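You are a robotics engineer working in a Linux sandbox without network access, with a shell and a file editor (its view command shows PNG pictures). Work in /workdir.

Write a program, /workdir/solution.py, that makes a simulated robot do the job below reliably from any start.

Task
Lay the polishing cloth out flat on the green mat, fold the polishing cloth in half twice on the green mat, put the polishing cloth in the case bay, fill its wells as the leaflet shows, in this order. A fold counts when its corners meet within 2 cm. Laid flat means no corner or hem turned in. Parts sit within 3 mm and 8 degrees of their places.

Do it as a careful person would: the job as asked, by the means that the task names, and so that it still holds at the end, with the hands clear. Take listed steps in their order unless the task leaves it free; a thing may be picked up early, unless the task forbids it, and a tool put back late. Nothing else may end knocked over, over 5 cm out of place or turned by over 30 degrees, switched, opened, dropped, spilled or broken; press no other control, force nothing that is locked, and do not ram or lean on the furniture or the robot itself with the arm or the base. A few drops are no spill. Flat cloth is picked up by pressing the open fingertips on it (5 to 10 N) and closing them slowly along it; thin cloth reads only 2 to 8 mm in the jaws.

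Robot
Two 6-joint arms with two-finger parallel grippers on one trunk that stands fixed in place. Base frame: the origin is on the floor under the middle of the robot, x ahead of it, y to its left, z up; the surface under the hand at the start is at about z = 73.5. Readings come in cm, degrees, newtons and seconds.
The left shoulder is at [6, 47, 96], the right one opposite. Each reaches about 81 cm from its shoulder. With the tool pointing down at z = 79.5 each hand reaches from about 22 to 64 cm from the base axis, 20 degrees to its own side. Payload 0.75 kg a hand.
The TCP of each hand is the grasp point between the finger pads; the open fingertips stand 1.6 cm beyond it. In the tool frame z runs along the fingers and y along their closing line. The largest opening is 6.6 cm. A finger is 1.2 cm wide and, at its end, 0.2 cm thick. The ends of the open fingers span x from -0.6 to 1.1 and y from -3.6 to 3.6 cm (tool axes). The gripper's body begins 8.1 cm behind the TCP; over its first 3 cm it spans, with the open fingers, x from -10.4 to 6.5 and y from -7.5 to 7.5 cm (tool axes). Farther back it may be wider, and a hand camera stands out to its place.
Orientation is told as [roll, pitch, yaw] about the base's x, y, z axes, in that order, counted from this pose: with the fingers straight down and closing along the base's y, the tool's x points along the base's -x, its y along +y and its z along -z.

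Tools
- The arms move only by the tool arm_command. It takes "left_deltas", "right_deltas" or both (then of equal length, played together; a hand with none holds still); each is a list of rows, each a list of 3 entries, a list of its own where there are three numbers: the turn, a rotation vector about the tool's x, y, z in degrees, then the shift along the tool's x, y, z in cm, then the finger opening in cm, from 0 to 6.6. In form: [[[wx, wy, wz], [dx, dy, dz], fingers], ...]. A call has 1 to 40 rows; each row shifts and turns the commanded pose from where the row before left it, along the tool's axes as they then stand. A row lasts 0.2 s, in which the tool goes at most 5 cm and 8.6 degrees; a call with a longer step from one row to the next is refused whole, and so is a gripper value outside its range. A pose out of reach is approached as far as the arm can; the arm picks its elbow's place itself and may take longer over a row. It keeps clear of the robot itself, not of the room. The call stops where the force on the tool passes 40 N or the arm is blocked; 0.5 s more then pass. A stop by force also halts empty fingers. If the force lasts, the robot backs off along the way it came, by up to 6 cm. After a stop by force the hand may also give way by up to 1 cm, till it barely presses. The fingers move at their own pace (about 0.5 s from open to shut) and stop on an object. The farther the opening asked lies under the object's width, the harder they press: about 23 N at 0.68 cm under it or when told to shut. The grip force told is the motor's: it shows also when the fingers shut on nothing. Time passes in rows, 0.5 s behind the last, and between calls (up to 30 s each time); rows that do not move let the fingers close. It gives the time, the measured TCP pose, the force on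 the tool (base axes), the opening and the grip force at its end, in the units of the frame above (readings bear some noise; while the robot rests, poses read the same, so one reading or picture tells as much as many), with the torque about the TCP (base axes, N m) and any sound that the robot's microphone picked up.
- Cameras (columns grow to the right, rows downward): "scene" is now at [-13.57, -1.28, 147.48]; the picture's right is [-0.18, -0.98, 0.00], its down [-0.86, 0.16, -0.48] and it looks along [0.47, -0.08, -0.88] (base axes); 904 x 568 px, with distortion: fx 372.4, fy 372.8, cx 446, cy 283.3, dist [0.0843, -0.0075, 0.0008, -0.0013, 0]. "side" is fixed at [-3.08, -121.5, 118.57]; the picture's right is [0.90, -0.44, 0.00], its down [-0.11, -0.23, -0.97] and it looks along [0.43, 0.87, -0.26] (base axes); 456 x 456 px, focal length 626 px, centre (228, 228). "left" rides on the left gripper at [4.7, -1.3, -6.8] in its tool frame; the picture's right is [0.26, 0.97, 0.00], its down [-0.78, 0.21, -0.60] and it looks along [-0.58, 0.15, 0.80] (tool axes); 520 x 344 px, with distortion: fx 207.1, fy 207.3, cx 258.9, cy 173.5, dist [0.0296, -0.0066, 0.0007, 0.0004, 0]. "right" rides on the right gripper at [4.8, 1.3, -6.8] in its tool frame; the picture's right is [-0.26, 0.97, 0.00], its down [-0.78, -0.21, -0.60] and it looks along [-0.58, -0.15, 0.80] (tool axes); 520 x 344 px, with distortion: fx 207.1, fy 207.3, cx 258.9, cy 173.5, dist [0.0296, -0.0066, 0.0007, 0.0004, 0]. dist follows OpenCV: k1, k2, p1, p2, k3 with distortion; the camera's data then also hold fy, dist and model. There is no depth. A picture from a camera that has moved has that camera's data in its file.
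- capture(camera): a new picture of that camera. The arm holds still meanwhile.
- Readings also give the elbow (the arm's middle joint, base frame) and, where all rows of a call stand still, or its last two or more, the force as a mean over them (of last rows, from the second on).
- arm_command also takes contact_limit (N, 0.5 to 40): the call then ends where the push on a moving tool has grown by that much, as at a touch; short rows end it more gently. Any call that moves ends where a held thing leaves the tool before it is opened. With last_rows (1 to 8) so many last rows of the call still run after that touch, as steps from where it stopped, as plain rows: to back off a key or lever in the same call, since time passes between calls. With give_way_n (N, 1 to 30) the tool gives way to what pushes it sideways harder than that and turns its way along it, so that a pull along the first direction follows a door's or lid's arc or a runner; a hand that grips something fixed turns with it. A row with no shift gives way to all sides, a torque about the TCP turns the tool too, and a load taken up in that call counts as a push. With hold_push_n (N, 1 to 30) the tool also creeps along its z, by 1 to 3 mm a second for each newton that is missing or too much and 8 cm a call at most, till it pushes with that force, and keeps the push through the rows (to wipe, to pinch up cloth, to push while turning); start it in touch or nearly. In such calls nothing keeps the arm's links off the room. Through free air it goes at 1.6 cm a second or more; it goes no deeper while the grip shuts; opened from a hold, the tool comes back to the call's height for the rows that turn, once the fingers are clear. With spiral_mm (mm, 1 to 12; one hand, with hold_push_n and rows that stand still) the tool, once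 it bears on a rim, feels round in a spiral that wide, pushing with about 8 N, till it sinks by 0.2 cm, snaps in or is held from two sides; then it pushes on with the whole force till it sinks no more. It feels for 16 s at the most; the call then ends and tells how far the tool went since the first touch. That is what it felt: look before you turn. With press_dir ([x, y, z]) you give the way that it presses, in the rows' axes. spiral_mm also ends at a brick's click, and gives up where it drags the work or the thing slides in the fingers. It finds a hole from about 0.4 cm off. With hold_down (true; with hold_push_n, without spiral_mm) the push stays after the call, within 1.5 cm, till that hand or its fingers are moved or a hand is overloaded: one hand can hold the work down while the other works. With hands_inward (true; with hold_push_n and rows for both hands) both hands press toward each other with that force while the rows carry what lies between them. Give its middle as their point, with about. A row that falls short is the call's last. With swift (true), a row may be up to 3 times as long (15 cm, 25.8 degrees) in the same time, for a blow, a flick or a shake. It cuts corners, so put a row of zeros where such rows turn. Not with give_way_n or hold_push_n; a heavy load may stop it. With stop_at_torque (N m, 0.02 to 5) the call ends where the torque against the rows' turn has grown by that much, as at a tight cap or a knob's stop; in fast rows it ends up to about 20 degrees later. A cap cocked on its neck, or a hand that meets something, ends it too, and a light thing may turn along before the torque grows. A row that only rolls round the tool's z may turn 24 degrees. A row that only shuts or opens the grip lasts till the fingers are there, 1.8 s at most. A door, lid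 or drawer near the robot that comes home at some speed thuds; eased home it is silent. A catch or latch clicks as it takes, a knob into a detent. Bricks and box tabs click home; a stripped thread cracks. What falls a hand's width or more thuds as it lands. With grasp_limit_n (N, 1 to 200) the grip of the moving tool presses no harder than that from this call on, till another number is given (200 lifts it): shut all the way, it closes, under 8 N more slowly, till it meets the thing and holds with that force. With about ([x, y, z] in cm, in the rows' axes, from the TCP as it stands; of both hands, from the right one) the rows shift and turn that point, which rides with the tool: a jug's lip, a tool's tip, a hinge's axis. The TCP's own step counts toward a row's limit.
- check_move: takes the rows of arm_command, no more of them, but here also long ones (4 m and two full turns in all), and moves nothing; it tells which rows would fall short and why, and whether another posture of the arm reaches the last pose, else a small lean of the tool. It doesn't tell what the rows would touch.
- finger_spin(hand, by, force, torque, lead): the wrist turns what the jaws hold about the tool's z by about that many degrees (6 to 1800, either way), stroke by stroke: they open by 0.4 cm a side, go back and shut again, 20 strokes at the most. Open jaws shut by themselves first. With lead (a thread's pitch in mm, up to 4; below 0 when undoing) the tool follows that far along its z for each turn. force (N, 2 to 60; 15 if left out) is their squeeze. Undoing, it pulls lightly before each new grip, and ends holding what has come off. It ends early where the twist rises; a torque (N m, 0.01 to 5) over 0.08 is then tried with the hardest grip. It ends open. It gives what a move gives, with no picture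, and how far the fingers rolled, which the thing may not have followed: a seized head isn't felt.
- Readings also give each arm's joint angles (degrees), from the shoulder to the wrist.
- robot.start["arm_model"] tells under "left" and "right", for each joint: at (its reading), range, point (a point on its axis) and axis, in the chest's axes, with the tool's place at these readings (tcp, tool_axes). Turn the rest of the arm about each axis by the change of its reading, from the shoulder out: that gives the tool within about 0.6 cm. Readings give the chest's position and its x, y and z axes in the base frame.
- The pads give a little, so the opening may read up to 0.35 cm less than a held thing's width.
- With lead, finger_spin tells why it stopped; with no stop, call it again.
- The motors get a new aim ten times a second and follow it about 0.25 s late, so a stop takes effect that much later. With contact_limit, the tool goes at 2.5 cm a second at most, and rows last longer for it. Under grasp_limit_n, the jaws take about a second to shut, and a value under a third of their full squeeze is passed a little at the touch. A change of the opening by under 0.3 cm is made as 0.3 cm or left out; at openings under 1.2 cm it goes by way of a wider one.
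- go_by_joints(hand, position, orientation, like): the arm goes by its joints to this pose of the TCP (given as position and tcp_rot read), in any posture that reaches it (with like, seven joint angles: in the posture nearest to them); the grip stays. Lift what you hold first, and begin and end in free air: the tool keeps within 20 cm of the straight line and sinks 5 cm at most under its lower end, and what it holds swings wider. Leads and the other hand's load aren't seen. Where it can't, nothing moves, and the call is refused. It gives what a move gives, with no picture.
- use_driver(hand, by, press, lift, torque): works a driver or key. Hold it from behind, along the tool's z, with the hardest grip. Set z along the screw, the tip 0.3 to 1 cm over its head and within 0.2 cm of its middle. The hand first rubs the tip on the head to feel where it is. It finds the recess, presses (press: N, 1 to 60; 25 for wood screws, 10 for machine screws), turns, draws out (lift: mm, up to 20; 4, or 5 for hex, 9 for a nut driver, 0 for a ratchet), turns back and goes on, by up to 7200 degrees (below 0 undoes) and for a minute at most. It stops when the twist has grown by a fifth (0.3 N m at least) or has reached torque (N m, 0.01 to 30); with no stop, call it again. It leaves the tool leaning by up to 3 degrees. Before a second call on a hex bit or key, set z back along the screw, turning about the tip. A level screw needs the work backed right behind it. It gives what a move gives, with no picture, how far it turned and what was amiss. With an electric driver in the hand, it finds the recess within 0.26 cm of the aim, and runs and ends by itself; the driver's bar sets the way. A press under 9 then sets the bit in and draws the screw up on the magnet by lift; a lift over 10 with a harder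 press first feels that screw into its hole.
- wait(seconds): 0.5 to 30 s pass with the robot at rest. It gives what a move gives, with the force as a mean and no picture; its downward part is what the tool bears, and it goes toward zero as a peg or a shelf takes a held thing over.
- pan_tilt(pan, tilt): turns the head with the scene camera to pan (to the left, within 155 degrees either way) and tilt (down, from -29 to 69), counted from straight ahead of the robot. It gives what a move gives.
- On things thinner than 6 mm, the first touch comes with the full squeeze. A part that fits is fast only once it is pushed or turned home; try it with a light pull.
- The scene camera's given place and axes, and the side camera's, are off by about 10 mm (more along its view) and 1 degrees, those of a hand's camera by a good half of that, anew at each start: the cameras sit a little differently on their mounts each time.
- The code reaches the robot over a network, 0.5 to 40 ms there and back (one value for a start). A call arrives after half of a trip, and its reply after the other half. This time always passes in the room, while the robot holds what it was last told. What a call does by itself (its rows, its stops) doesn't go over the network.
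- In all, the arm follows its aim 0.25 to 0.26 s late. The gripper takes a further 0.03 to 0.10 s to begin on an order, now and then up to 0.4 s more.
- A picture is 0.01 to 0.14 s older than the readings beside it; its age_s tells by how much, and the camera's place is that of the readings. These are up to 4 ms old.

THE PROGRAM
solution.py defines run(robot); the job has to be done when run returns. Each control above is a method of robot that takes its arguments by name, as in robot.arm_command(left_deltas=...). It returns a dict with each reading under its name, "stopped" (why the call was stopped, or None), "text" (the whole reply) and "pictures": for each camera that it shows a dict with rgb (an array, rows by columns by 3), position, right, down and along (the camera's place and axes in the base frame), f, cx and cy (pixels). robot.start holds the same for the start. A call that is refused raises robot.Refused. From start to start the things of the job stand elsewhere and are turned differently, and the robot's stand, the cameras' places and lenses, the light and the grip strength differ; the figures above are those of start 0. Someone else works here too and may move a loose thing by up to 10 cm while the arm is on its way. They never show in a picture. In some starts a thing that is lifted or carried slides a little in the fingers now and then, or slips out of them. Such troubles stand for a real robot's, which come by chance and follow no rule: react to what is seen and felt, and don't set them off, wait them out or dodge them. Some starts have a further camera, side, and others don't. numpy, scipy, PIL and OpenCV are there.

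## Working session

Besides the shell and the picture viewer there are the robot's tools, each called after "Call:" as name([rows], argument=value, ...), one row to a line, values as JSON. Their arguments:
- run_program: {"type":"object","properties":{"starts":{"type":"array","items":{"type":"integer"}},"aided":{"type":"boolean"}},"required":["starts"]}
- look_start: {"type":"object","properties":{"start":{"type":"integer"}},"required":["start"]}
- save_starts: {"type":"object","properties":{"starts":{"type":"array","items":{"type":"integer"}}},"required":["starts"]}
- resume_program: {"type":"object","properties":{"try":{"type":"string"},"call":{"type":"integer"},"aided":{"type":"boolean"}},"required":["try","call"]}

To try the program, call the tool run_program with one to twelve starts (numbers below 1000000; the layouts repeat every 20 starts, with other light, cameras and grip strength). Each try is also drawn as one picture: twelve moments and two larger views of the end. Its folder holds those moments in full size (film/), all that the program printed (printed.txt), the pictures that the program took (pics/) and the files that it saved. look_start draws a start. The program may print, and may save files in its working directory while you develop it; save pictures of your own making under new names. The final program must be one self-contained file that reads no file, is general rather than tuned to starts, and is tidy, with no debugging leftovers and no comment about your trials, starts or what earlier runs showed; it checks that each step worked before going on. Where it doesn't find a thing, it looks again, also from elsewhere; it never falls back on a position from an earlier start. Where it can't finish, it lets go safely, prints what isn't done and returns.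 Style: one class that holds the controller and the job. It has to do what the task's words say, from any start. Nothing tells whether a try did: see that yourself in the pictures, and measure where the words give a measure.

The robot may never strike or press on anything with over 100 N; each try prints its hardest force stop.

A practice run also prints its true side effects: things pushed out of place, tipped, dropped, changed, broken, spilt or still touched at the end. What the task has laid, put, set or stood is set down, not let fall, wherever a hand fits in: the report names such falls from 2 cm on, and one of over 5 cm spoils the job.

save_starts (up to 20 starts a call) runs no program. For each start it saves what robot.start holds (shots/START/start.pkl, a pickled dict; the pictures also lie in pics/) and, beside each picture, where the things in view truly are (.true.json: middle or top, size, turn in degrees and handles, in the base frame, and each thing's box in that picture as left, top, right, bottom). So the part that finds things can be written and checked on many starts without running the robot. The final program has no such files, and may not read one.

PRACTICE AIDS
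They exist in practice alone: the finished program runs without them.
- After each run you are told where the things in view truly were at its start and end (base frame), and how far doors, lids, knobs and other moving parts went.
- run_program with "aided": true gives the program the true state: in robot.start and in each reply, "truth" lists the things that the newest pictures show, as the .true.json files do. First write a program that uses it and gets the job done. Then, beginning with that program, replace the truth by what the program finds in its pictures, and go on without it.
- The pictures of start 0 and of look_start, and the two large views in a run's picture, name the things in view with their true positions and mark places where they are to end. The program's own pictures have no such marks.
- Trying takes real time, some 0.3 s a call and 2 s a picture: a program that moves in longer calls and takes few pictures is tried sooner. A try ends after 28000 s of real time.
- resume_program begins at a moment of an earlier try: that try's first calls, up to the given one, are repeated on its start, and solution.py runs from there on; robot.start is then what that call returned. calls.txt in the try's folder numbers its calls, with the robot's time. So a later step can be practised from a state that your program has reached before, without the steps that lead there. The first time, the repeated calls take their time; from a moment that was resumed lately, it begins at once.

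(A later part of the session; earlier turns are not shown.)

```bash
cd /workdir && cat src/00_head.py src/10_arms.py
```

```text
"""Lay out and fold a polishing cloth, put it in its case and fill the case's wells.

Lengths are in cm and angles in degrees, in the robot's base frame. A pose is
(point, axes) of the middle between the fingertips, where it truly is.
"""
import re
from itertools import permutations

import cv2
import numpy as np
from scipy.optimize import least_squares
from scipy.spatial.transform import Rotation

HANDS = ("left", "right")
SIDE = {"left": 1, "right": -1}
OTHER = {"left": "right", "right": "left"}
UP = np.array([0.0, 0.0, 1.0])
TOOL_DOWN = np.diag([-1.0, 1.0, -1.0])
TIP = np.array([0.4, 0.0, 1.6])     # the fingertips, from the TCP in tool axes
UPPER_ARM, FOREARM, HAND = 30.6, 30.0, 20.0
TRUNK_X = 23.5                      # near the table the hands keep this far ahead of the robot's middle
OPEN = 6.6
BODY = np.array([                   # boxes round the gripper, in tool axes from the fingertips
    [[-3.4, -7.5, -10.1], [2.6, 7.5, -6.6]],
    [[-10.8, -2.5, -14.6], [2.6, 2.5, -9.7]],
    [[2.6, -3.5, -11.0], [6.3, 3.5, -7.9]],
    [[-4.5, -4.5, -23.0], [4.5, 4.5, -10.0]]])
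BODY_CORNERS = np.array([[box[i, 0], box[j, 1], box[k, 2]] for box in BODY for i, j, k in np.ndindex(2, 2, 2)])

TABLE_Z = 73.5
MAT_Z = 73.7
TRAVEL_Z = 88.0                     # fingertips at this height clear all that stands on the table
TABLE_EDGE, TABLE_END = 24.0, 38.0  # from the mat's middle toward the robot, and to the left
MAT = 37.0                          # side of the green mat
CLOTH = 30.0                        # side of the cloth
CASE_Z = 75.7                       # top of the case's block of wells
FLOOR_Z = 73.9                      # floor of the wells and the bay
WELL_DEPTH = 1.68                   # below the chamfer
BAY = np.array([0.0, 5.0, 0.0])     # the bay's middle, in the case's axes

# The parts in the leaflet's order. well: x, y and radius in the case's axes; grip: the fingertips' height
# over the foot; bands: (bottom, top, radius, colour) from the foot up; rings: (height, radius, half the arc)
# of the edges that the camera of the holding hand sees.
PARTS = {
    "dust blower": {
        "well": (7.2, -12.1, 1.27), "grip": 3.5,
        "bands": ((0, 3.4, 1.2, "red"), (3.4, 5.7, 1.8, "red"), (5.7, 8.8, 0.3, None)),
        "rings": ((0, 1.18, 40), (6.8, 0.33, 110), (8.8, 0.17, 180))},
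    "lens spray": {
        "well": (7.2, -7.1, 1.47), "grip": 3.6,
        "bands": ((0, 2.8, 1.4, None), (2.8, 6.4, 1.4, "cool"), (6.4, 8.8, 0.9, "blue")),
        "rings": ((0, 1.4, 70), (2.37, 1.41, 70), (5.0, 1.41, 60), (6.26, 0.94, 80), (8.8, 0.8, 180))},
    "dusting brush": {
        "well": (1.82, -12.1, 1.02), "grip": 2.8,
        "bands": ((0, 4.0, 0.95, "dark"), (4.0, 5.3, 0.8, None), (5.3, 7.2, 0.95, "brown")),
        "rings": ((0, 0.95, 70), (4.1, 0.8, 70), (5.3, 0.74, 70), (7.2, 0.68, 180))},
    "swab tube": {
        "well": (1.82, -7.1, 1.17), "grip": 4.2,
        "bands": ((0, 2.2, 1.1, None), (2.2, 4.9, 1.1, "dark"), (4.9, 6.5, 1.1, None), (6.5, 7.6, 1.15, "yellow")),
        "rings": ((0, 1.1, 70), (2.53, 1.11, 70), (5.1, 1.11, 60), (6.35, 1.16, 60), (7.55, 1.17, 180))},
    "grease pot": {
        "well": (-2.58, -9.6, 1.88), "grip": 2.1,
        "bands": ((0, 2.6, 1.78, None), (2.6, 3.6, 1.85, "slate")),
        "rings": ((0, 1.8, 60), (2.6, 1.86, 60), (3.6, 1.85, 180))},
    "green filter": {
        "well": (-7.2, -12.1, 1.69), "grip": 1.9,
        "bands": ((0, 3.2, 1.6, "green"),), "rings": ((0, 1.6, 60), (3.2, 1.6, 180))},
    "red filter": {
        "well": (-7.2, -7.1, 1.69), "grip": 1.9,
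        "bands": ((0, 3.2, 1.6, "red"),), "rings": ((0, 1.6, 60), (3.2, 1.6, 180))}}


def vec(*values):
    return np.array(values, float)


def norm(v):
    return np.linalg.norm(v, axis=-1)


def unit(v):
    return v / np.maximum(norm(v), 1e-9)[..., None]


def turn(rotvec):
    return Rotation.from_rotvec(rotvec, degrees=True).as_matrix()


def rotvec(matrix):
    return Rotation.from_matrix(matrix).as_rotvec(degrees=True)


def heading(v):
    return np.degrees(np.arctan2(v[1], v[0]))


def toward(angle):
    return vec(np.cos(np.radians(angle)), np.sin(np.radians(angle)), 0)


def wrap(angle, period=360.0):
    return (angle + period / 2) % period - period / 2


def above(value, limit, width):
    """A soft test: 0 well under the limit, 1 well over it."""
    return np.clip((value - limit) / width + 0.5, 0, 1)


def at_height(point, z):
    return vec(point[0], point[1], z)


def grid(half_x, half_y, step):
    """Level offsets round the origin."""
    x, y = np.meshgrid(*(np.arange(-half, half + step / 2, step) for half in (half_x, half_y)))
    return np.stack([x.ravel(), y.ravel(), np.zeros(x.size)], -1)


def yaw_of(axes):
    """The yaw of a tool once it is stood upright the shortest way."""
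    upright = turn(unit(np.cross(axes[:, 2], -UP)) * lean_of(axes)) @ axes
    return heading(-upright[:, 0])


def lean_of(axes):
    return np.degrees(np.arccos(np.clip(-axes[2, 2], -1, 1)))


def tool_axes(yaw, lean=0.0):
    """Fingers down, leaning forward along yaw, closing level and across it."""
    return turn(UP * yaw) @ turn(vec(0, -lean, 0)) @ TOOL_DOWN


class Job:
    """The controller and the job."""

    def __init__(self, robot):
        self.robot = robot
        self.reading = robot.start
        self.shoulder = {h: np.add(robot.start["arm_model"][h]["point"][1], robot.start["chest position"])
                         for h in HANDS}
        self.command = {h: self.read_tcp(h) for h in HANDS}
        self.opening = {h: OPEN for h in HANDS}
        self.arm_errors = {h: [] for h in HANDS}
        self.told_mount, self.mount = {}, {}
        for h in HANDS:
            camera = self.camera_of(robot.start["pictures"][h])
            point, axes = self.command[h]
            self.told_mount[h] = (axes.T @ (camera["at"] - point) - TIP, axes.T @ camera["axes"])
            self.mount[h] = self.told_mount[h]
        self.gains = {name: np.ones(3) for name in HANDS + ("scene",)}
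        self.head_error = np.zeros(6)
        self.mat, self.mat_axes = None, np.eye(3)
        self.grip_turn = {h: 0 for h in HANDS}
        self.grip_doubt = {h: np.inf for h in HANDS}
        self.let_go_at, self.tried, self.layered = [], [], False
        self.line, self.fold_heading = None, 0
        self.held, self.lean = None, 0
        self.case, self.case_axes = None, np.eye(3)
        self.places = {}
        self.seated = []
        self.done = []

    # ------------------------------------------------------------------ arms

    def read_tcp(self, hand):
        angles = self.reading[hand + "_tcp_rot"]
        axes = Rotation.from_euler("xyz", angles, degrees=True).as_matrix() @ TOOL_DOWN
        return np.array(self.reading[hand + "_position"], float), axes

    def arm_plane(self, hand, point, axes):
        """The turn into the arm's upright plane, and a key for how near two postures are."""
        wrist = point - HAND * axes[:, 2]
        return turn(UP * heading(wrist - self.shoulder[hand])), np.r_[point, wrist]

    def arm_error(self, hand, point, axes):
        """Shift and turn from a read pose to the true one, smoothed over all sightings but the last."""
        if not self.arm_errors[hand]:
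            return np.zeros(3), np.eye(3)
        plane, key = self.arm_plane(hand, point, axes)
        keys, errors = (np.array(column) for column in zip(*self.arm_errors[hand][-40:]))

        def likeness(a):
            return 4 + np.exp(-(norm(a - keys) / 45) ** 2) + 0.05 * np.exp(-(norm(a - keys) / 20) ** 2)

        noise = np.diag([0.1] * (len(keys) - 1) + [0.001])
        error = likeness(key) @ np.linalg.solve(likeness(keys[:, None]) + noise, errors)
        return plane @ error[:3], turn(plane @ error[3:])

    def note_arm_error(self, hand, read, true):
        plane, key = self.arm_plane(hand, *read)
        error = np.r_[plane.T @ (true[0] - read[0]), plane.T @ rotvec(true[1] @ read[1].T)]
        self.arm_errors[hand].append((key, error))

    def true_pose(self, hand, point, axes):
        shift, rotation = self.arm_error(hand, point, axes)
        return point + shift, rotation @ axes

    def tcp_for(self, hand, point, axes):
        read = point, axes
        for _ in range(3):
            shift, rotation = self.arm_error(hand, *read)
            read = point - shift, rotation.T @ axes
        return read[0] - read[1] @ TIP, read[1]

    def pose(self, hand):
        """Where the fingertips are."""
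        point, axes = self.read_tcp(hand)
        return self.true_pose(hand, point + axes @ TIP, axes)

    def aim(self, hand):
        """Where the fingertips are told to be."""
        point, axes = self.command[hand]
        return self.true_pose(hand, point + axes @ TIP, axes)

    def reaches(self, hand, point, axes, margin=2.4):
        """Whether the arm gets there, margin within its limits and with the gripper's body over the table."""
        if max(point[2], MAT_Z) + (BODY_CORNERS @ axes[2]).min() < MAT_Z + 0.3:
            return False
        shift, rotation = self.arm_error(hand, point, axes)
        point, axes = point - shift, rotation.T @ axes
        wrist = point - axes @ TIP - HAND * axes[:, 2] - self.shoulder[hand]
        span, out = norm(wrist), norm(wrist[:2])
        if not 16 < span < UPPER_ARM + FOREARM - margin or (point[0] < TRUNK_X and point[2] < TABLE_Z + 9):
            return False
        rise = np.arctan2(out, wrist[2]) - np.arccos((UPPER_ARM ** 2 + span ** 2 - FOREARM ** 2)
                                                     / (2 * UPPER_ARM * span))
        elbow = UPPER_ARM * (toward(heading(wrist)) * np.sin(rise) + UP * np.cos(rise))
        forearm = unit(wrist - elbow)
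        bent_down = np.cross(forearm, axes[:, 2]) @ toward(heading(wrist) + 90)
        return np.degrees(rise) < 81.3 - margin and bent_down > 0.3 and forearm @ axes[:, 2] > -0.5

    @staticmethod
    def gripper_boxes(opening):
        fingers = np.array([[[-half, opening / 2, top], [half, opening / 2 + thick, top + 1.65]]
                            for half, thick, top in ((1.1, 0.9, -1.65), (1.6, 1.6, -3.3), (2.1, 2.3, -4.95), (2.6, 3, -6.6))])
        return np.concatenate([BODY, fingers])

    def off_gripper(self, points, pose, opening):
        """How far each of the points is from a gripper in this pose."""
        boxes, local = self.gripper_boxes(opening), (points - pose[0]) @ pose[1]
        local[:, 1] = np.abs(local[:, 1])
        return norm(np.maximum(np.maximum(boxes[:, :1] - local, local - boxes[:, 1:]), 0)).min(0)

    def clearance(self, point, axes, opening=OPEN, ignore=()):
        """How far the gripper stays from the parts and, unless it works on one of them (ignore), the case."""
        balls = [np.r_[foot + axis * z, radius] for name, (foot, axis) in self.places.items() if name not in ignore
                 for low, high, radius, _ in PARTS[name]["bands"] for z in np.linspace(low + radius / 3, high - radius / 3, 3)]
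        if self.case is not None and not ignore:
            balls += [np.r_[self.in_case(x, 14, CASE_Z - 0.8), 1] for x in np.arange(-9, 9.1, 1.2)]
        if not balls:
            return np.inf
        balls = np.array(balls)
        return (self.off_gripper(balls[:, :3], (point, axes), opening) - balls[:, 3]).min()

    def hands_apart(self, left, right):
        """How far the two grippers stay from each other in these poses."""
        shares = np.stack(np.meshgrid(*[np.linspace(0, 1, 5)] * 3), -1).reshape(-1, 1, 3)
        points = (BODY[:, 0] + shares * (BODY[:, 1] - BODY[:, 0])).reshape(-1, 3)
        return min(self.off_gripper(a[0] + points @ a[1].T, b, 4).min() for a, b in ((left, right), (right, left)))

    def bearing(self, hand, point):
        return heading(point - self.shoulder[hand])

    def leaning(self, hand, point, yaw=None, wish=0):
        """Tool axes with this yaw that lean away from the shoulder as near to the wish as the reach allows; or None.

        High over the table they lean a little more, since a stretched arm reads its friction as a great force.
        """
        out = self.bearing(hand, point)

        def axes(lean):
            return turn(toward(out - 90) * lean) @ tool_axes(out if yaw is None else yaw)

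        for lean in np.r_[np.arange(wish, 85, 2), np.arange(wish - 2, -1, -2)]:
            if self.reaches(hand, point, axes(lean)):
                for _ in range(int(np.clip(point[2] - MAT_Z - 4, 0, 5))):
                    lean += 2 * (not self.reaches(hand, point, axes(lean), 5) and self.reaches(hand, point, axes(lean + 2)))
                return axes(lean)
        return None

    @staticmethod
    def rows_between(start, end, step):
        """Rows that lead the hands together from start to end; each is {hand: (TCP point, axes, opening)}."""
        turns = {h: rotvec(start[h][1].T @ end[h][1]) for h in end}
        count = max(max(norm(end[h][0] - start[h][0]) / step, norm(turns[h]) / 8.3) for h in end)
        count = max(1, int(np.ceil(count)))
        return [{h: (start[h][0] + (end[h][0] - start[h][0]) * f, start[h][1] @ turn(turns[h] * f), end[h][2]) for h in end}
                for f in np.arange(1, count + 1) / count]

    def present_row(self, hands):
        return {h: self.command[h] + (self.opening[h],) for h in hands}

    def route(self, ways, step=4.0):
        """Rows through the waypoints; each is {hand: (point, axes, opening)}, with None for no change."""
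        rows = [self.present_row([h for way in ways for h in way])]
        for way in ways:
            goal = dict(rows[-1])
            for h, (point, axes, opening) in way.items():
                pose = goal[h][:2] if point is None else self.tcp_for(h, point, axes)
                goal[h] = pose + (goal[h][2] if opening is None else opening,)
            rows += self.rows_between(rows[-1], goal, step)
        return rows[1:]

    def holds(self, hand):
        return self.opening[hand] == 0 and self.reading[hand + "_opening"] > 0.05

    def play(self, rows, **options):
        """Send the rows; False if the robot stopped on the way.

        It also stops for its own friction, and where fingertips leave cloth that they only pressed on;
        then the rows are taken up again.
        """
        holding, false_stops = list(filter(self.holds, HANDS)), 0
        while rows:
            passed = [self.present_row(rows[0])] + rows[:40]
            deltas = {h + "_deltas": [[rotvec(a[h][1].T @ b[h][1]).tolist(), (a[h][1].T @ (b[h][0] - a[h][0])).tolist(),
                                       float(b[h][2])] for a, b in zip(passed, passed[1:])] for h in rows[0]}
            lags = {h: self.command[h][0] - self.read_tcp(h)[0] for h in rows[0]}
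            self.reading = self.robot.arm_command(**deltas, **options)
            stop = self.reading["stopped"] or "".join(line for line in self.reading["text"].splitlines() if "short by" in line)
            found = re.search(r"row (\d+)", stop)
            last = min(int(found.group(1)) if found else 40, len(passed) - 1)
            for h, (point, axes, self.opening[h]) in passed[last].items():
                self.command[h] = (point, axes)
            if "now the measured one" in stop:
                self.command = {h: self.read_tcp(h) for h in HANDS}
            elif stop:
                for h in lags:
                    self.place_command(h, [row[h] for row in passed[:last + 1]], h + " hand out of reach" in stop, lags[h])
            rows = rows[last:]
            if stop:
                false_stops += 1
                harmless = "left the tool" in stop or ("passed its limit" in stop and self.way_is_free(passed[last]))
                if not harmless or false_stops > 6 or not all(map(self.holds, holding)):
                    return False
                rows = self.rows_between(self.present_row(lags), passed[last], 1.2) + rows
        return True

    def way_is_free(self, row):
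        """Whether the hands touch nothing, with this row leading through the air or up from the table."""
        poses = {h: self.pose(h) for h in HANDS}
        rises = {h: row[h][0][2] - self.read_tcp(h)[0][2] for h in row}
        return (not self.held and self.hands_apart(*poses.values()) > 1
                and all((rise > 0.5 or poses[h][0][2] + min(rise, 0) > MAT_Z + 4)
                        and self.clearance(*poses[h], self.opening[h]) > 0.5 for h, rise in rises.items()))

    def place_command(self, hand, passed, short, lag):
        """After a stop the command lies on the rows' line, as far as the tool got, unless the arm fell short."""
        point, axes = self.read_tcp(hand)
        best = np.inf
        for a, b in zip(passed, passed[1:]):
            for f in np.linspace(0, 1, 11):
                pose = (a[0] + (b[0] - a[0]) * f, a[1] @ turn(rotvec(a[1].T @ b[1]) * f))
                miss = norm(pose[0] - point) + 0.05 * norm(rotvec(pose[1].T @ axes))
                if miss < best:
                    best, self.command[hand] = miss, pose
        if best > 2.5 or short:
            self.command[hand] = (point + lag, axes)

    def move(self, hand, point, axes=None, opening=None, step=4.0, rest=0, **options):
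        axes = self.aim(hand)[1] if axes is None else axes
        ways = [{hand: (point, axes, opening)}] + [{hand: (None, None, None)}] * rest
        return self.play(self.route(ways, step), **options)

    def steer(self, goals, **options):
        """One step to {hand: (point, axes)} that also makes up for how far the hand trails."""
        way = {}
        for h, (point, axes) in goals.items():
            (at, turned), (aim, aimed) = self.pose(h), self.aim(h)
            lag, twist = aim - at, rotvec(aimed @ turned.T)
            way[h] = (point + lag / max(1, norm(lag) / 2.5), turn(twist / max(1, norm(twist) / 7)) @ axes, None)
        return self.play(self.route([way], 1.5), **options)

    def station(self, hand, point=None, axes=None):
        """A pose, by default the present aim, as (point, yaw, least lean) with the yaw as the wrist counts it."""
        if point is None:
            point, axes = self.aim(hand)
        out = self.bearing(hand, point)
        return point, out + wrap(yaw_of(axes) - out), lean_of(axes)

    def ways_along(self, stations, step=4.6):
        """Waypoints through a list of {hand: station} that lean as the reach needs; None if out of reach."""
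        ways = []
        for start, end in zip(stations, stations[1:]):
            count = int(max(max(norm(end[h][0] - start[h][0]) / step, abs(end[h][1] - start[h][1]) / 24) for h in end)) + 1
            for f in np.arange(1, count + 1) / count:
                ways.append({})
                for h in end:
                    point, yaw, least = (u + (v - u) * f for u, v in zip(start[h], end[h]))
                    ways[-1][h] = (point, self.leaning(h, point, yaw, least), None)
                    if ways[-1][h][1] is None:
                        return None
        return ways

    def room_along(self, stations):
        """The least clearance on the way through these stations; far below zero if they are out of reach."""
        ways = self.ways_along(stations[:1] + stations)
        return -99 if ways is None else min(self.clearance(*way[h][:2], 3) for way in ways for h in way)

    def carry(self, stations, step=2.5, **options):
        """Take the hands together from where they are through a list of {hand: station}."""
        ways = self.ways_along([{h: self.station(h) for h in stations[0]}] + stations, step)
        return ways is not None and self.play(self.route(ways, 4.95), **options)

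    def approach(self, poses, opening):
        """Go over everything on the table to {hand: (point, axes)}."""
        start = {h: self.station(h) for h in poses}
        end = {h: self.station(h, *poses[h]) for h in poses}
        stations = [start]
        if any(norm((end[h][0] - start[h][0])[:2]) > 6 or abs(end[h][1] - start[h][1]) > 30 for h in poses):
            stations += [{h: (at_height(p, max(p[2], TRAVEL_Z)), yaw, lean) for h, (p, yaw, lean) in place.items()}
                         for place in (start, end)]
        ways = (self.ways_along(stations) or []) + [{h: poses[h] + (None,) for h in poses}]
        ways = [{h: way[h][:2] + (opening,) for h in way} for way in ways]
        return self.play(self.route(ways + [{h: (None, None, None) for h in poses}], 4.8))

    def grip(self, openings, **options):
        """Work the fingers through {hand: openings} with the arms still."""
        count = max(len(o) for o in openings.values())
        return self.play([{h: self.command[h] + (o[min(i, len(o) - 1)],) for h, o in openings.items()}
                          for i in range(count)], **options)

    def parking(self, hand):
        return self.shoulder[hand] + vec(18, 0, 8), tool_axes(-10 * SIDE[hand])

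    def park(self, *hands):
        """Raise the hands, then draw them back beside the shoulders."""
        hands, opening = hands or HANDS, None if self.held else OPEN
        if "left" in hands and self.hands_apart(*map(self.pose, HANDS)) < 5:
            self.move("left", self.aim("left")[0] + vec(0, 12, 3))
        if not self.approach({h: self.parking(h) for h in hands}, opening):
            for h in 2 * hands:
                point = self.pose(h)[0]
                self.move(h, point + UP * 2 - toward(self.bearing(h, point)) * 6 * (point[2] > TABLE_Z + 1.5))
                self.approach({h: self.parking(h)}, opening)
        for h in hands:
            if norm(self.pose(h)[0] - self.aim(h)[0]) > 2:
                self.command[h] = self.read_tcp(h)
                self.approach({h: self.parking(h)}, opening)
```

```bash
cd /workdir && cat src/40_cloth_hand.py src/50_fold.py
```

```text
    # ----------------------------------------------------- handling the cloth

    def surface(self, point):
        return MAT_Z if np.abs((point - self.mat) @ self.mat_axes)[:2].max() < MAT / 2 else TABLE_Z

    def corner_spot(self, hand, corner, inset, skew=0):
        """Where and how to pinch a corner with level fingertips, best across its middle line; or None."""
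        point = corner["tip"] + toward(corner["yaw"]) * inset
        point = at_height(point, self.surface(point))
        x, y, _ = (corner["tip"] - self.mat) @ self.mat_axes
        if x < 0.7 - TABLE_EDGE or y > TABLE_END - 0.7:
            return None
        out = self.bearing(hand, point)
        options = []
        for change in range(-180, 180, 10):
            yaw = corner["yaw"] + skew + change
            if abs(wrap(yaw - out)) > 130:
                continue
            way = np.sign(np.cos(np.radians(yaw - out)))
            for lean in range(0, 39 if way > 0 else 31, 2):
                if self.reaches(hand, point - UP * 1.2, tool_axes(yaw, lean * way)):
                    if self.clearance(point, tool_axes(yaw, lean * way)) > 0.8:
                        options.append((lean / 2 + abs(wrap(change, 180)) + abs(wrap(yaw - out)) / 20, yaw, lean * way))
                    break
        return (point, tool_axes(*min(options)[1:])) if options else None

    def pressing_step(self, hand, point):
        """How far the command sinks for a few newtons more; the arm is softer farther out."""
        return np.clip(0.45 * (norm((point - self.shoulder[hand])[:2]) / 50) ** 2, 0.18, 0.45)

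    def press(self, points):
        """Sink the fingertips from just over {hand: point} till they press on it."""
        free = {h: self.reading[h + "_ft_force"][2] for h in points}
        steps = {h: self.pressing_step(h, points[h]) for h in points}
        sunk = dict.fromkeys(points, 0)
        while steps:
            before, way = {h: self.pose(h)[0] - points[h] for h in steps}, {}
            for h, off in before.items():
                step = steps[h] * (1.6 if off[2] > 0.9 and self.reading[h + "_ft_force"][2] - free[h] < 5 else 1)
                sunk[h] += step
                way[h] = (self.aim(h)[0] - UP * step - at_height(off, 0) * 0.6 * (off[2] > 0.6), self.aim(h)[1], None)
            self.play(self.route([way]))
            for h, off in before.items():
                push, height = self.reading[h + "_ft_force"][2] - free[h], self.pose(h)[0][2] - points[h][2]
                stalled = off[2] - height < steps[h] / 2
                if push > (9 if stalled else 14) + 7 * (height > 0.55) or sunk[h] > 2.8:
                    del steps[h]

    def touch_down(self, spots):
        """Bring the fingertips down on {hand: (point, axes)} and press them on."""
        sinking, free = dict(spots), None
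        for height in (3.2, 2.4, 1.8, 1.3):
            self.steer({h: (point + UP * height, axes) for h, (point, axes) in sinking.items()})
            free = free or {h: self.reading[h + "_ft_force"][2] for h in spots}
            sinking = {h: spot for h, spot in sinking.items() if self.reading[h + "_ft_force"][2] - free[h] < 16}
            if not sinking:
                return
        self.press({h: point for h, (point, _) in sinking.items()})

    def slide(self, goals):
        """Slide the pressing fingertips over the table to {hand: point}."""
        starts = {h: (self.pose(h)[0], *self.aim(h)) for h in goals}
        ways = {h: at_height(goals[h] - starts[h][0], 0) for h in goals}
        log = []
        for _ in range(30):
            rests = {h: at_height(goals[h] - self.pose(h)[0], 0) for h in goals}
            rests = {h: rest for h, rest in rests.items() if rest @ unit(ways[h]) > 0.15}
            log.append("/".join("%.1f,%.0f" % (norm(rest), self.reading[h + "_ft_force"][2]) for h, rest in rests.items()))
            if not rests:
                break
            most = max(map(norm, rests.values()))
            share, way = np.clip(0.7, 0.3 / most, 3 / most), {}
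            for h, rest in rests.items():
                start, aimed, axes = starts[h]
                gone = at_height(self.pose(h)[0] - start, 0)
                drift = gone - unit(ways[h]) * (gone @ unit(ways[h]))
                point = at_height(self.aim(h)[0] + rest * share - drift * 0.5, self.pose(h)[0][2] + aimed[2] - start[2])
                way[h] = (point, axes, None)
            if not self.play(self.route([way], 1)):
                break
        self.trace("slid " + " ".join(log), goals)

    def lift_off(self, *hands):
        """Take the sideways push off the pressing fingertips, then lift them."""
        ends = {h: (self.pose(h)[0], *self.aim(h)) for h in hands}
        self.play(self.route([{h: (at_height(end, aimed[2]), axes, None) for h, (end, aimed, axes) in ends.items()},
                              {h: (end + UP * 3.5, axes, None) for h, (end, _, axes) in ends.items()}], 0.9))

    def peek(self, tag):
        pass

    def holds_all(self):
        return all(map(self.holds, HANDS))

    def correct_touch(self, spots, tolerance):
        """Set pressing fingertips down anew where they have missed {hand: (point, axes)}."""
        for _ in range(2):
            misses = {h: at_height(spots[h][0] - self.pose(h)[0], 0) for h in spots}
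            aims = {h: self.aim(h) for h in spots if norm(misses[h]) > tolerance}
            self.trace("miss %s" % [m[:2].round(2) for m in misses.values()], [])
            if not aims:
                return
            self.play(self.route([{h: (point + misses[h] * share + UP * lift, axes, None) for h, (point, axes) in aims.items()}
                                  for share, lift in ((0, 2.6), (1, 2.6), (1, 0))], 0.7))

    def pinch(self, spots, tolerance=0.6):
        """Press the open fingers on {hand: (point, axes)}, shut them and lift a little; True if all hold."""
        self.touch_down(spots)
        self.correct_touch(spots, tolerance)
        self.trace("down off %s" % [(self.pose(h)[0] - spots[h][0]).round(2) for h in spots], spots)
        self.peek("down")
        if any(norm(self.pose(h)[0] - spots[h][0]) > 3.5 for h in spots):
            self.lift_off(*spots)
            return False
        eased = {h: (self.aim(h)[0] + UP * 0.6 * self.pressing_step(h, spots[h][0]), self.aim(h)[1], 0) for h in spots}
        if not self.play(self.route([eased, eased])):
            self.press({h: point for h, (point, _) in spots.items()})
            self.grip({h: [0, 0] for h in spots})
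        self.play(self.route([{h: (point + UP * 2.6, axes, 0) for h, (point, axes) in spots.items()}], 0.8))
        self.grip({h: [0] for h in spots})
        self.trace("pinch", spots)
        self.peek("up")
        return all(map(self.holds, spots))

    def corner_spots(self, corners, inset, skew=0):
        """Spots for pinching {hand: corner} with the grippers clear of each other, or None."""
        spots = {h: self.corner_spot(h, corner, inset, skew) for h, corner in corners.items()}
        if None in spots.values():
            return None
        return spots if self.hands_apart(*(spots.get(h, self.pose(h)) for h in HANDS)) > 2 else None

    def take_corners(self, corners, inset):
        """Pinch {hand: corner} and lift them a little; False if one cannot be had.

        Close to its tip a pinch takes all layers of a corner, farther in only the top one.
        """
        self.tried = self.tried[-6:] + [c["tip"] for c in corners.values()]
        doubts = {h: self.own_doubt(corners[h]) for h in corners}
        for more, skew in ((0, 0), (0.3, 0), (0.5, 40), (0.8, -40)):
            spots = self.corner_spots(corners, inset + more, skew)
            if spots is None:
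                return False
            self.approach({h: (point + UP * 4.5, axes) for h, (point, axes) in spots.items()}, OPEN)
            corners = {h: self.corner_from_hand(h, corners[h]) for h in corners}
            if None in corners.values():
                return False
            spots = self.corner_spots(corners, inset + more, skew) or spots
            for h in spots:
                self.grip_turn[h] = yaw_of(spots[h][1]) - corners[h]["yaw"]
                self.grip_doubt[h] = min(self.own_doubt(corners[h]), doubts[h])
            self.approach({h: (point + UP * 4, axes) for h, (point, axes) in spots.items()}, 4.6 + 2 * more)
            if self.pinch(spots):
                self.layered = any(self.holds(h) and self.reading[h + "_opening"] > 0.3 for h in HANDS)
                return True
            corners = {h: corners[h] for h in corners if not self.holds(h)}
        return False

    def held_station(self, hand, point, inward, least=0):
        """The station at which the held corner's middle line points inward, as far as the wrist turns."""
        yaw, out = self.station(hand)[1], self.bearing(hand, point)
        return point, np.clip(yaw + wrap(inward + self.grip_turn[hand] - yaw), out - 140, out + 140), least

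    def let_go(self, *hands, opening=5.5):
        """Open the fingers and lift them off the cloth."""
        self.let_go_at = [(self.pose(h)[0], self.grip_doubt[h]) for h in hands if self.holds(h)]
        self.grip({h: np.minimum([2, 4, 5.5, 5.5], opening) for h in hands})
        self.play(self.route([{h: (self.aim(h)[0] + UP * 6, self.aim(h)[1], None) for h in hands}], 1.7))

    def put_down(self):
        """Lower whatever the hands still hold of the cloth onto the mat, and let go."""
        holding = list(filter(self.holds, HANDS))
        if any(p[2] > MAT_Z + 6 or p[0] < self.mat[0] - TABLE_EDGE + 2 for p, _ in map(self.pose, holding)):
            holding = holding[:1]
            self.grip({OTHER[holding[0]]: [3, OPEN, OPEN]})
            self.park(OTHER[holding[0]])
            self.drag(holding[0], True)
        if holding:
            self.play(self.route([{h: (at_height(self.aim(h)[0], MAT_Z + 0.5), self.aim(h)[1], None) for h in holding}], 1.5))
            self.let_go(*holding)

    def hand_gap(self):
        return norm(self.pose("left")[0] - self.pose("right")[0])

    def draw_taut(self, stations_at, span, most, lag):
        """Part the hands till the cloth between them holds them back by lag; gives the span that it allows."""
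        while span < most and self.carry([stations_at(span)], 1) and span - self.hand_gap() < lag and self.holds_all():
            span += 0.7 if span - self.hand_gap() > lag - 0.7 or 26 < span < 33 else 1.3
        return self.hand_gap() - 0.3

    def trace(self, tag, hands):
        pass

    # --------------------------------------------------------------- folding

    def level_spot(self, hand, point, yaw, least=0, skew=0, margin=2.4):
        """A pose on the mat with level fingertips, or None.

        It leans along its yaw as the reach needs, and turns up to skew away from the shoulder where that helps.
        """
        options = []
        for change in np.arange(0, skew + 1, 10):
            turned = yaw + change * np.sign(wrap(self.bearing(hand, point) - yaw))
            for lean in range(least, 43, 2):
                spot = at_height(point, MAT_Z + 0.1 + 0.49 * np.sin(np.radians(lean))), tool_axes(turned, lean)
                if self.reaches(hand, spot[0] - UP * 1.2, spot[1], margin):
                    if self.clearance(*spot, 4.8) > 0.6:
                        options.append((lean + change, spot))
                    break
        return min(options, key=lambda option: option[0])[1] if options else None

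    def look_placed(self, hand):
        """A hand's picture, with the arm's error learnt anew from the mat's edges in it."""
        camera = self.look(hand)
        change, seen = self.fit_camera(camera, self.mat_edges(), (12, 5, 2), vec(0.5, 0.5, 0.4, 1.5, 1.5, 1.5))
        if np.sort(seen.reshape(4, -1).sum(1))[1] >= 5:
            self.note_arm_error(hand, camera["read"], self.pose_behind(self.moved(camera, change)))
        return self.mounted(camera, self.true_pose(hand, *camera["read"]))

    def edge_middle(self, camera, middle, inward, slack_ahead=0.5):
        """The middle of a full-length edge of the cloth, as this camera shows it near middle; or None.

        What the edge lacks of its length lies in waves; slack_ahead is their share beyond the middle.
        """
        outline = self.cloth_outline(camera)
        if outline is None:
            return None
        along = np.cross(UP, inward)
        along *= np.sign(along[0])
        u, v = ((outline[0][outline[1]] - middle) @ axis for axis in (along, inward))
        near = v[(abs(u) < 3) & (abs(v) < 3)]
        if len(near) < 8:
            return None
        v = v - np.median(near)
        ends = [u[(abs(u - end * CLOTH / 2) < 3) & (v > 1.2) & (v < 4.5)] for end in (1, -1)]
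        if min(len(end) for end in ends) < 6:
            return None
        far, close = (np.median(end) for end in ends)
        self.trace("edge %.2f" % (far - close), [])
        slack = max(0, CLOTH + 0.2 - (far - close))
        return middle + along * ((far + close) / 2 + slack * (slack_ahead - 0.5)) + inward * np.median(near)

    def ridge_stations(self, centre, across, span, height, least=0):
        """Both hands facing each other on a ridge that runs from right to left with the heading across."""
        return {h: self.held_station(h, at_height(centre + toward(across) * SIDE[h] * span / 2, MAT_Z + height),
                                     across + 90 + 90 * SIDE[h], least) for h in HANDS}

    def edge_near(self, camera, point, inward):
        """The point moved along inward onto the cloth's edge, as this camera shows it; or None."""
        outline = self.cloth_outline(camera, point)
        if outline is None:
            return None
        u, v = ((outline[0][outline[1]] - point) @ axis for axis in (np.cross(UP, inward), inward))
        near = v[(abs(u) < 3) & (abs(v) < 2.5)]
        return point + inward * np.median(near) if len(near) >= 8 else None

    def ridge_path(self, end, across, span, way, least):
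        """The stations that hang a doubled cloth up by its ridge, swing it out and lay it, the ridge at end."""
        return [self.ridge_stations(end - toward(way) * back, across, span, height, least)
                for back, height in ((13, 17), (19, 15.5), (11, 8.3), (5, 3.5), (0, 1.2))]

    def strip_spots(self, hem, fold, far):
        """Where to take the once folded cloth, with the hand far on the lower hem and the other one near the fold.

        Gives (effort, {hand: spot}); the effort is endless where the hands do not get there together.
        """
        across, near = heading(hem - fold), OTHER[far]
        first = self.level_spot(far, hem - toward(across) * 0.1, across, 0, 0, 1.7)
        options = [(np.inf, None)]
        for skew in (0, 10, 20, 30, 45) if first else ():
            for least in range(18, 43, 4):
                second = self.level_spot(near, fold + toward(across) * self.RIN, across - SIDE[near] * skew, least, 0, 1.7)
                apart = self.hands_apart(first, second) if second else 0
                if apart > 2:
                    effort = lean_of(first[1]) + skew + lean_of(second[1]) / 2 + 12 * max(0, 3 - apart) + 8 * (far == "right")
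                    options.append((effort, {far: first, near: second}))
        return min(options, key=lambda option: option[0])

    ALPHA, SHIFT, RIN, SLIDE, TILT, PULL, BACK = 13, 0, 0.8, 1.6, 0, 0, 19

    def fold_once(self, sight):
        """Lift the flat cloth by the middles of its side hems and lay it down doubled; True if it was laid."""
        middles = {h: (self.box_corner(sight, 45 * SIDE[h])["tip"] + self.box_corner(sight, 135 * SIDE[h])["tip"]) / 2
                   for h in HANDS}
        across = unit(middles["left"] - middles["right"])
        inward = {h: -across * SIDE[h] for h in HANDS}
        self.approach({h: (p + UP * 14, self.leaning(h, p + UP * 14, heading(inward[h]))) for h, p in middles.items()}, OPEN)
        spots = {}
        for h in HANDS:
            middle = self.edge_middle(self.look_placed(h), middles[h], inward[h], 0.8)
            middle = middles[h] if middle is None else middle
            spots[h] = self.level_spot(h, middle + inward[h] * 1.2, heading(inward[h]) - self.ALPHA, 0, 30)
            if spots[h] is None:
                return False
            self.grip_turn[h] = 0
        for _ in range(3):
            empty = {h: spots[h] for h in HANDS if not self.holds(h)}
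            self.approach({h: (point + UP * 4, axes) for h, (point, axes) in empty.items()}, 4.8)
            if self.pinch(empty):
                break
        else:
            return False
        span, centre = self.hand_gap(), (spots["left"][0] + spots["right"][0]) / 2

        def path(end, span):
            stations = self.ridge_path(end, 90, span, 180, 20)
            return stations[:-1] + [self.ridge_stations(end, 90, span, 1.0)]

        def cost(end):
            effort = min(self.strip_spots(end + vec(13.8, 0, 0), end - vec(1.4, 0, 0), h)[0] for h in HANDS)
            off = abs(end[1] - self.mat[1])
            return min(effort, 200) + off + max(0, off - 3) * 8 + 40 * max(0, 1 - self.room_along(path(end, span + 0.5)))

        end = min((vec(max(self.mat[0] - 16.6, 32), self.mat[1] + y, MAT_Z) for y in (-3.6, -3, -2, -1, 0, 1, 2, 3, 3.6)), key=cost)
        self.trace("strip at %s cost %.0f" % (end - self.mat, cost(end)), [])
        if not self.carry([self.ridge_stations(centre, heading(across), span, z) for z in (8, 17)] + path(end, span)[:1], 1.7):
            return False
        span = self.draw_taut(lambda span: path(end, span)[0], span, span + 6, 1.9)
        if not (self.holds_all() and self.carry(path(end, span)[1:], 3.5)):
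            return False
        self.trace("laid", HANDS)
        self.let_go(*HANDS)
        return True

    def take_strip(self, sight):
        """Pinch the once folded cloth across its middle; gives the heading from its fold to its hems, or None.

        A pinch takes one layer only, so the upper hem is first stroked back to bare the lower one, on which it rides.
        """
        hem, fold = ((self.box_corner(sight, way)["tip"] + self.box_corner(sight, -way)["tip"]) / 2 for way in (45, 135))
        across, far = unit(hem - fold), min(HANDS, key=lambda h: self.strip_spots(hem, fold, h)[0])
        near, spots = OTHER[far], self.strip_spots(hem, fold, far)[1]
        if spots is None:
            return None

        def hover(hand, height, back=0.0, aside=0.0, opening=None):
            point = spots[hand][0] + UP * height - across * back + np.cross(UP, across) * SIDE[hand] * aside
            return {hand: (point, spots[hand][1], opening)}

        self.approach({h: hover(h, 13, 5)[h][:2] for h in HANDS}, OPEN)
        seen = [self.edge_middle(self.look_placed(far), hem, -across), self.edge_middle(self.look_placed(near), fold, across)]
        self.trace("R far %s scene %s %s seen %s" % (far, hem - self.mat, fold - self.mat, [p if p is None else p - self.mat for p in seen]), [])
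        hem, fold = (old if new is None else new for old, new in zip((hem, fold), seen))
        spots = self.strip_spots(hem, fold, far)[1] or spots
        self.play(self.route([{**hover(far, 4, 1.3, 0, 4.6), **hover(near, 7, 3, 11, 3.8)}], 3))
        self.touch_down({far: hover(far, 0, 1.3)[far][:2]})
        start = self.pose(far)[0]
        self.slide({far: start - across * self.SLIDE})
        self.trace("R slid %s" % (self.pose(far)[0] - start), [])
        self.lift_off(far)
        self.play(self.route([hover(far, 4), hover(near, 4), {far: (None, None, None)}], 3))
        hem, fold = self.edge_near(self.look(far), hem, across), self.edge_near(self.look(near), fold, across)
        if hem is None or fold is None:
            return None
        shift = np.cross(UP, across) * self.SHIFT
        spots = self.strip_spots(hem + shift, fold + shift, far)[1] or spots
        self.trace("R hem %s fold %s width %.2f" % (hem - self.mat, fold - self.mat, (hem - fold) @ across), [])
        self.strip = hem, fold, far
        return heading(across) if self.pinch(spots, 0.2) else None

    def fold_again(self, sight):
        """Lift the once folded cloth across its middle and lay it down with the new fold toward the case."""
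        taken = self.take_strip(sight)
        if taken is None:
            return False
        held = {h: self.aim(h) for h in HANDS}
        middle = (held["left"][0] + held["right"][0]) / 2
        self.trace("apart %.1f" % self.hands_apart(held["left"], held["right"]), HANDS)

        def poses(centre, across, z, tilt=0):
            rotation, way = turn(UP * (across - taken)), {}
            for h, (point, axes) in held.items():
                arm = rotation @ at_height(point - middle, 0)
                arm = arm + unit(arm) * self.PULL / 2
                point = at_height(centre, MAT_Z + z) + turn(toward(across + 90) * tilt) @ arm
                rolled = (turn(toward(across) * roll) @ rotation @ axes for roll in sorted(range(-45, 46, 3), key=abs))
                way[h] = (point, next((axes for axes in rolled if self.reaches(h, point, axes, 1.7)), None), None)
            return way

        def possible(ways):
            return all(all(way[h][1] is not None for h in HANDS) and self.hands_apart(*(way[h][:2] for h in HANDS)) > 1
                       for way in ways)

        def path(end, across):
            B = self.BACK
            return [poses(end + toward(across + 90) * back, across, z)
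                    for back, z in ((13, 17), (B, 15.5), (B - 7.5, 8.3), (B - 13, 3.5), (0, 1.2))]

        def cost(place):
            end, across = place
            square = np.array([end + toward(across) * side + toward(across + 90) * back for side in (-8, 8) for back in (-0.5, 15.2)])
            if np.abs((square - self.mat) @ self.mat_axes)[:, :2].max() > MAT / 2 - 0.2:
                return np.inf
            last = poses(end, across, 1.2)
            if not possible([last]):
                return np.inf
            room = min(self.clearance(*last[h][:2], 3) for h in HANDS)
            return (abs(across) / 10 + max(lean_of(last[h][1]) - lean_of(held[h][1]) for h in HANDS) / 4
                    - (end - self.mat) @ vec(0.4, 0.1, 0) + 40 * max(0, 1 - room))

        places = [(self.on_mat(x, y), across) for x in np.arange(-9, 1, 1.5) for y in range(-14, 3, 2) for across in (-15, 0, 15, 30, 45)]
        place = next((place for place in sorted(places, key=cost) if cost(place) < np.inf and possible(path(*place))), None)
        if place is None:
            return False
        ways, hung = path(*place), poses(middle, taken, 16)
        self.trace("R square at %s %d cost %.0f" % (place[0] - self.mat, place[1], cost(place)), [])
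        if not self.play(self.route([poses(middle, taken, 8), hung], 1.5)):
            return False
        self.across = taken
        self.peek('hung')
        tilts = [poses(middle, taken, z, self.TILT) for z in (20, 18, 20)]
        if self.TILT and possible(tilts):
            self.play(self.route(tilts + [hung], 2))
            self.peek('tilted')
        if not (self.play(self.route(ways[:1], 2)) and self.holds_all() and self.play(self.route(ways[1:], 3))):
            return False
        for _ in range(2):
            self.steer({h: ways[-1][h][:2] for h in HANDS})
        self.across = place[1]
        self.trace("laid", HANDS)
        self.peek('laid')
        self.let_go(*HANDS, opening=2)
        self.fold_heading = place[1] - 90
        return True

    def stow_cloth(self, sight):
        """Pinch the folded cloth's last fold and draw it over the case's rim into the bay."""
        if not (self.survey() and self.place_by_case()):
            return False
        hand, bay = "right", self.in_case(*BAY[:2])
        case_error = self.arm_errors[hand][-1]
        ends = [self.box_corner(sight, self.fold_heading + way)["tip"] for way in (45, -45)]
        middle, yaw = (ends[0] + ends[1]) / 2, heading(ends[0] - ends[1])
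        inward = toward(yaw + 90)
        spot = self.level_spot(hand, middle + inward * 0.7, yaw, 0, 10)
        if spot is None:
            return False
        self.approach({hand: (middle + UP * 7, spot[1])}, OPEN)
        for bite in (2.0, 2.4, 2.8):
            middle = self.edge_near(self.look_placed(hand), middle, inward)
            spot = None if middle is None else self.level_spot(hand, middle + inward * (bite - 0.6) / 2, yaw, 0, 10)
            if spot is None:
                return False
            self.approach({hand: (spot[0] + UP * 4.5, spot[1])}, bite + 0.6)
            if self.pinch({hand: spot}):
                break
            self.approach({hand: (middle + UP * 7, spot[1])}, OPEN)
        else:
            return False
        self.grip_turn[hand] = yaw_of(spot[1]) - heading(inward)
        self.arm_errors[hand].append(case_error)
        tail, stations = middle + inward * 11, []
        for x, y, z in ((4.5, 14, 4.5), (3.5, 7, 4.5), (1.8, 0, 4.5), (1.2, -4, 3), (1, -6.8, 2)):
            point = at_height(bay + vec(x, y, 0), MAT_Z + z)
            while self.leaning(hand, point - UP, None) is None or lean_of(self.leaning(hand, point - UP, None)) > 40:
                point = point - toward(self.bearing(hand, point)) * 0.5
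            tail = point + unit(at_height(tail - point, 0)) * 11
            stations.append({hand: self.held_station(hand, point, heading(tail - point))})
        if not self.carry(stations, 1.5):
            return False
        self.steer({hand: (point, self.aim(hand)[1])})
        self.trace("laid", [hand])
        self.let_go(hand, opening=3)
        return True
```

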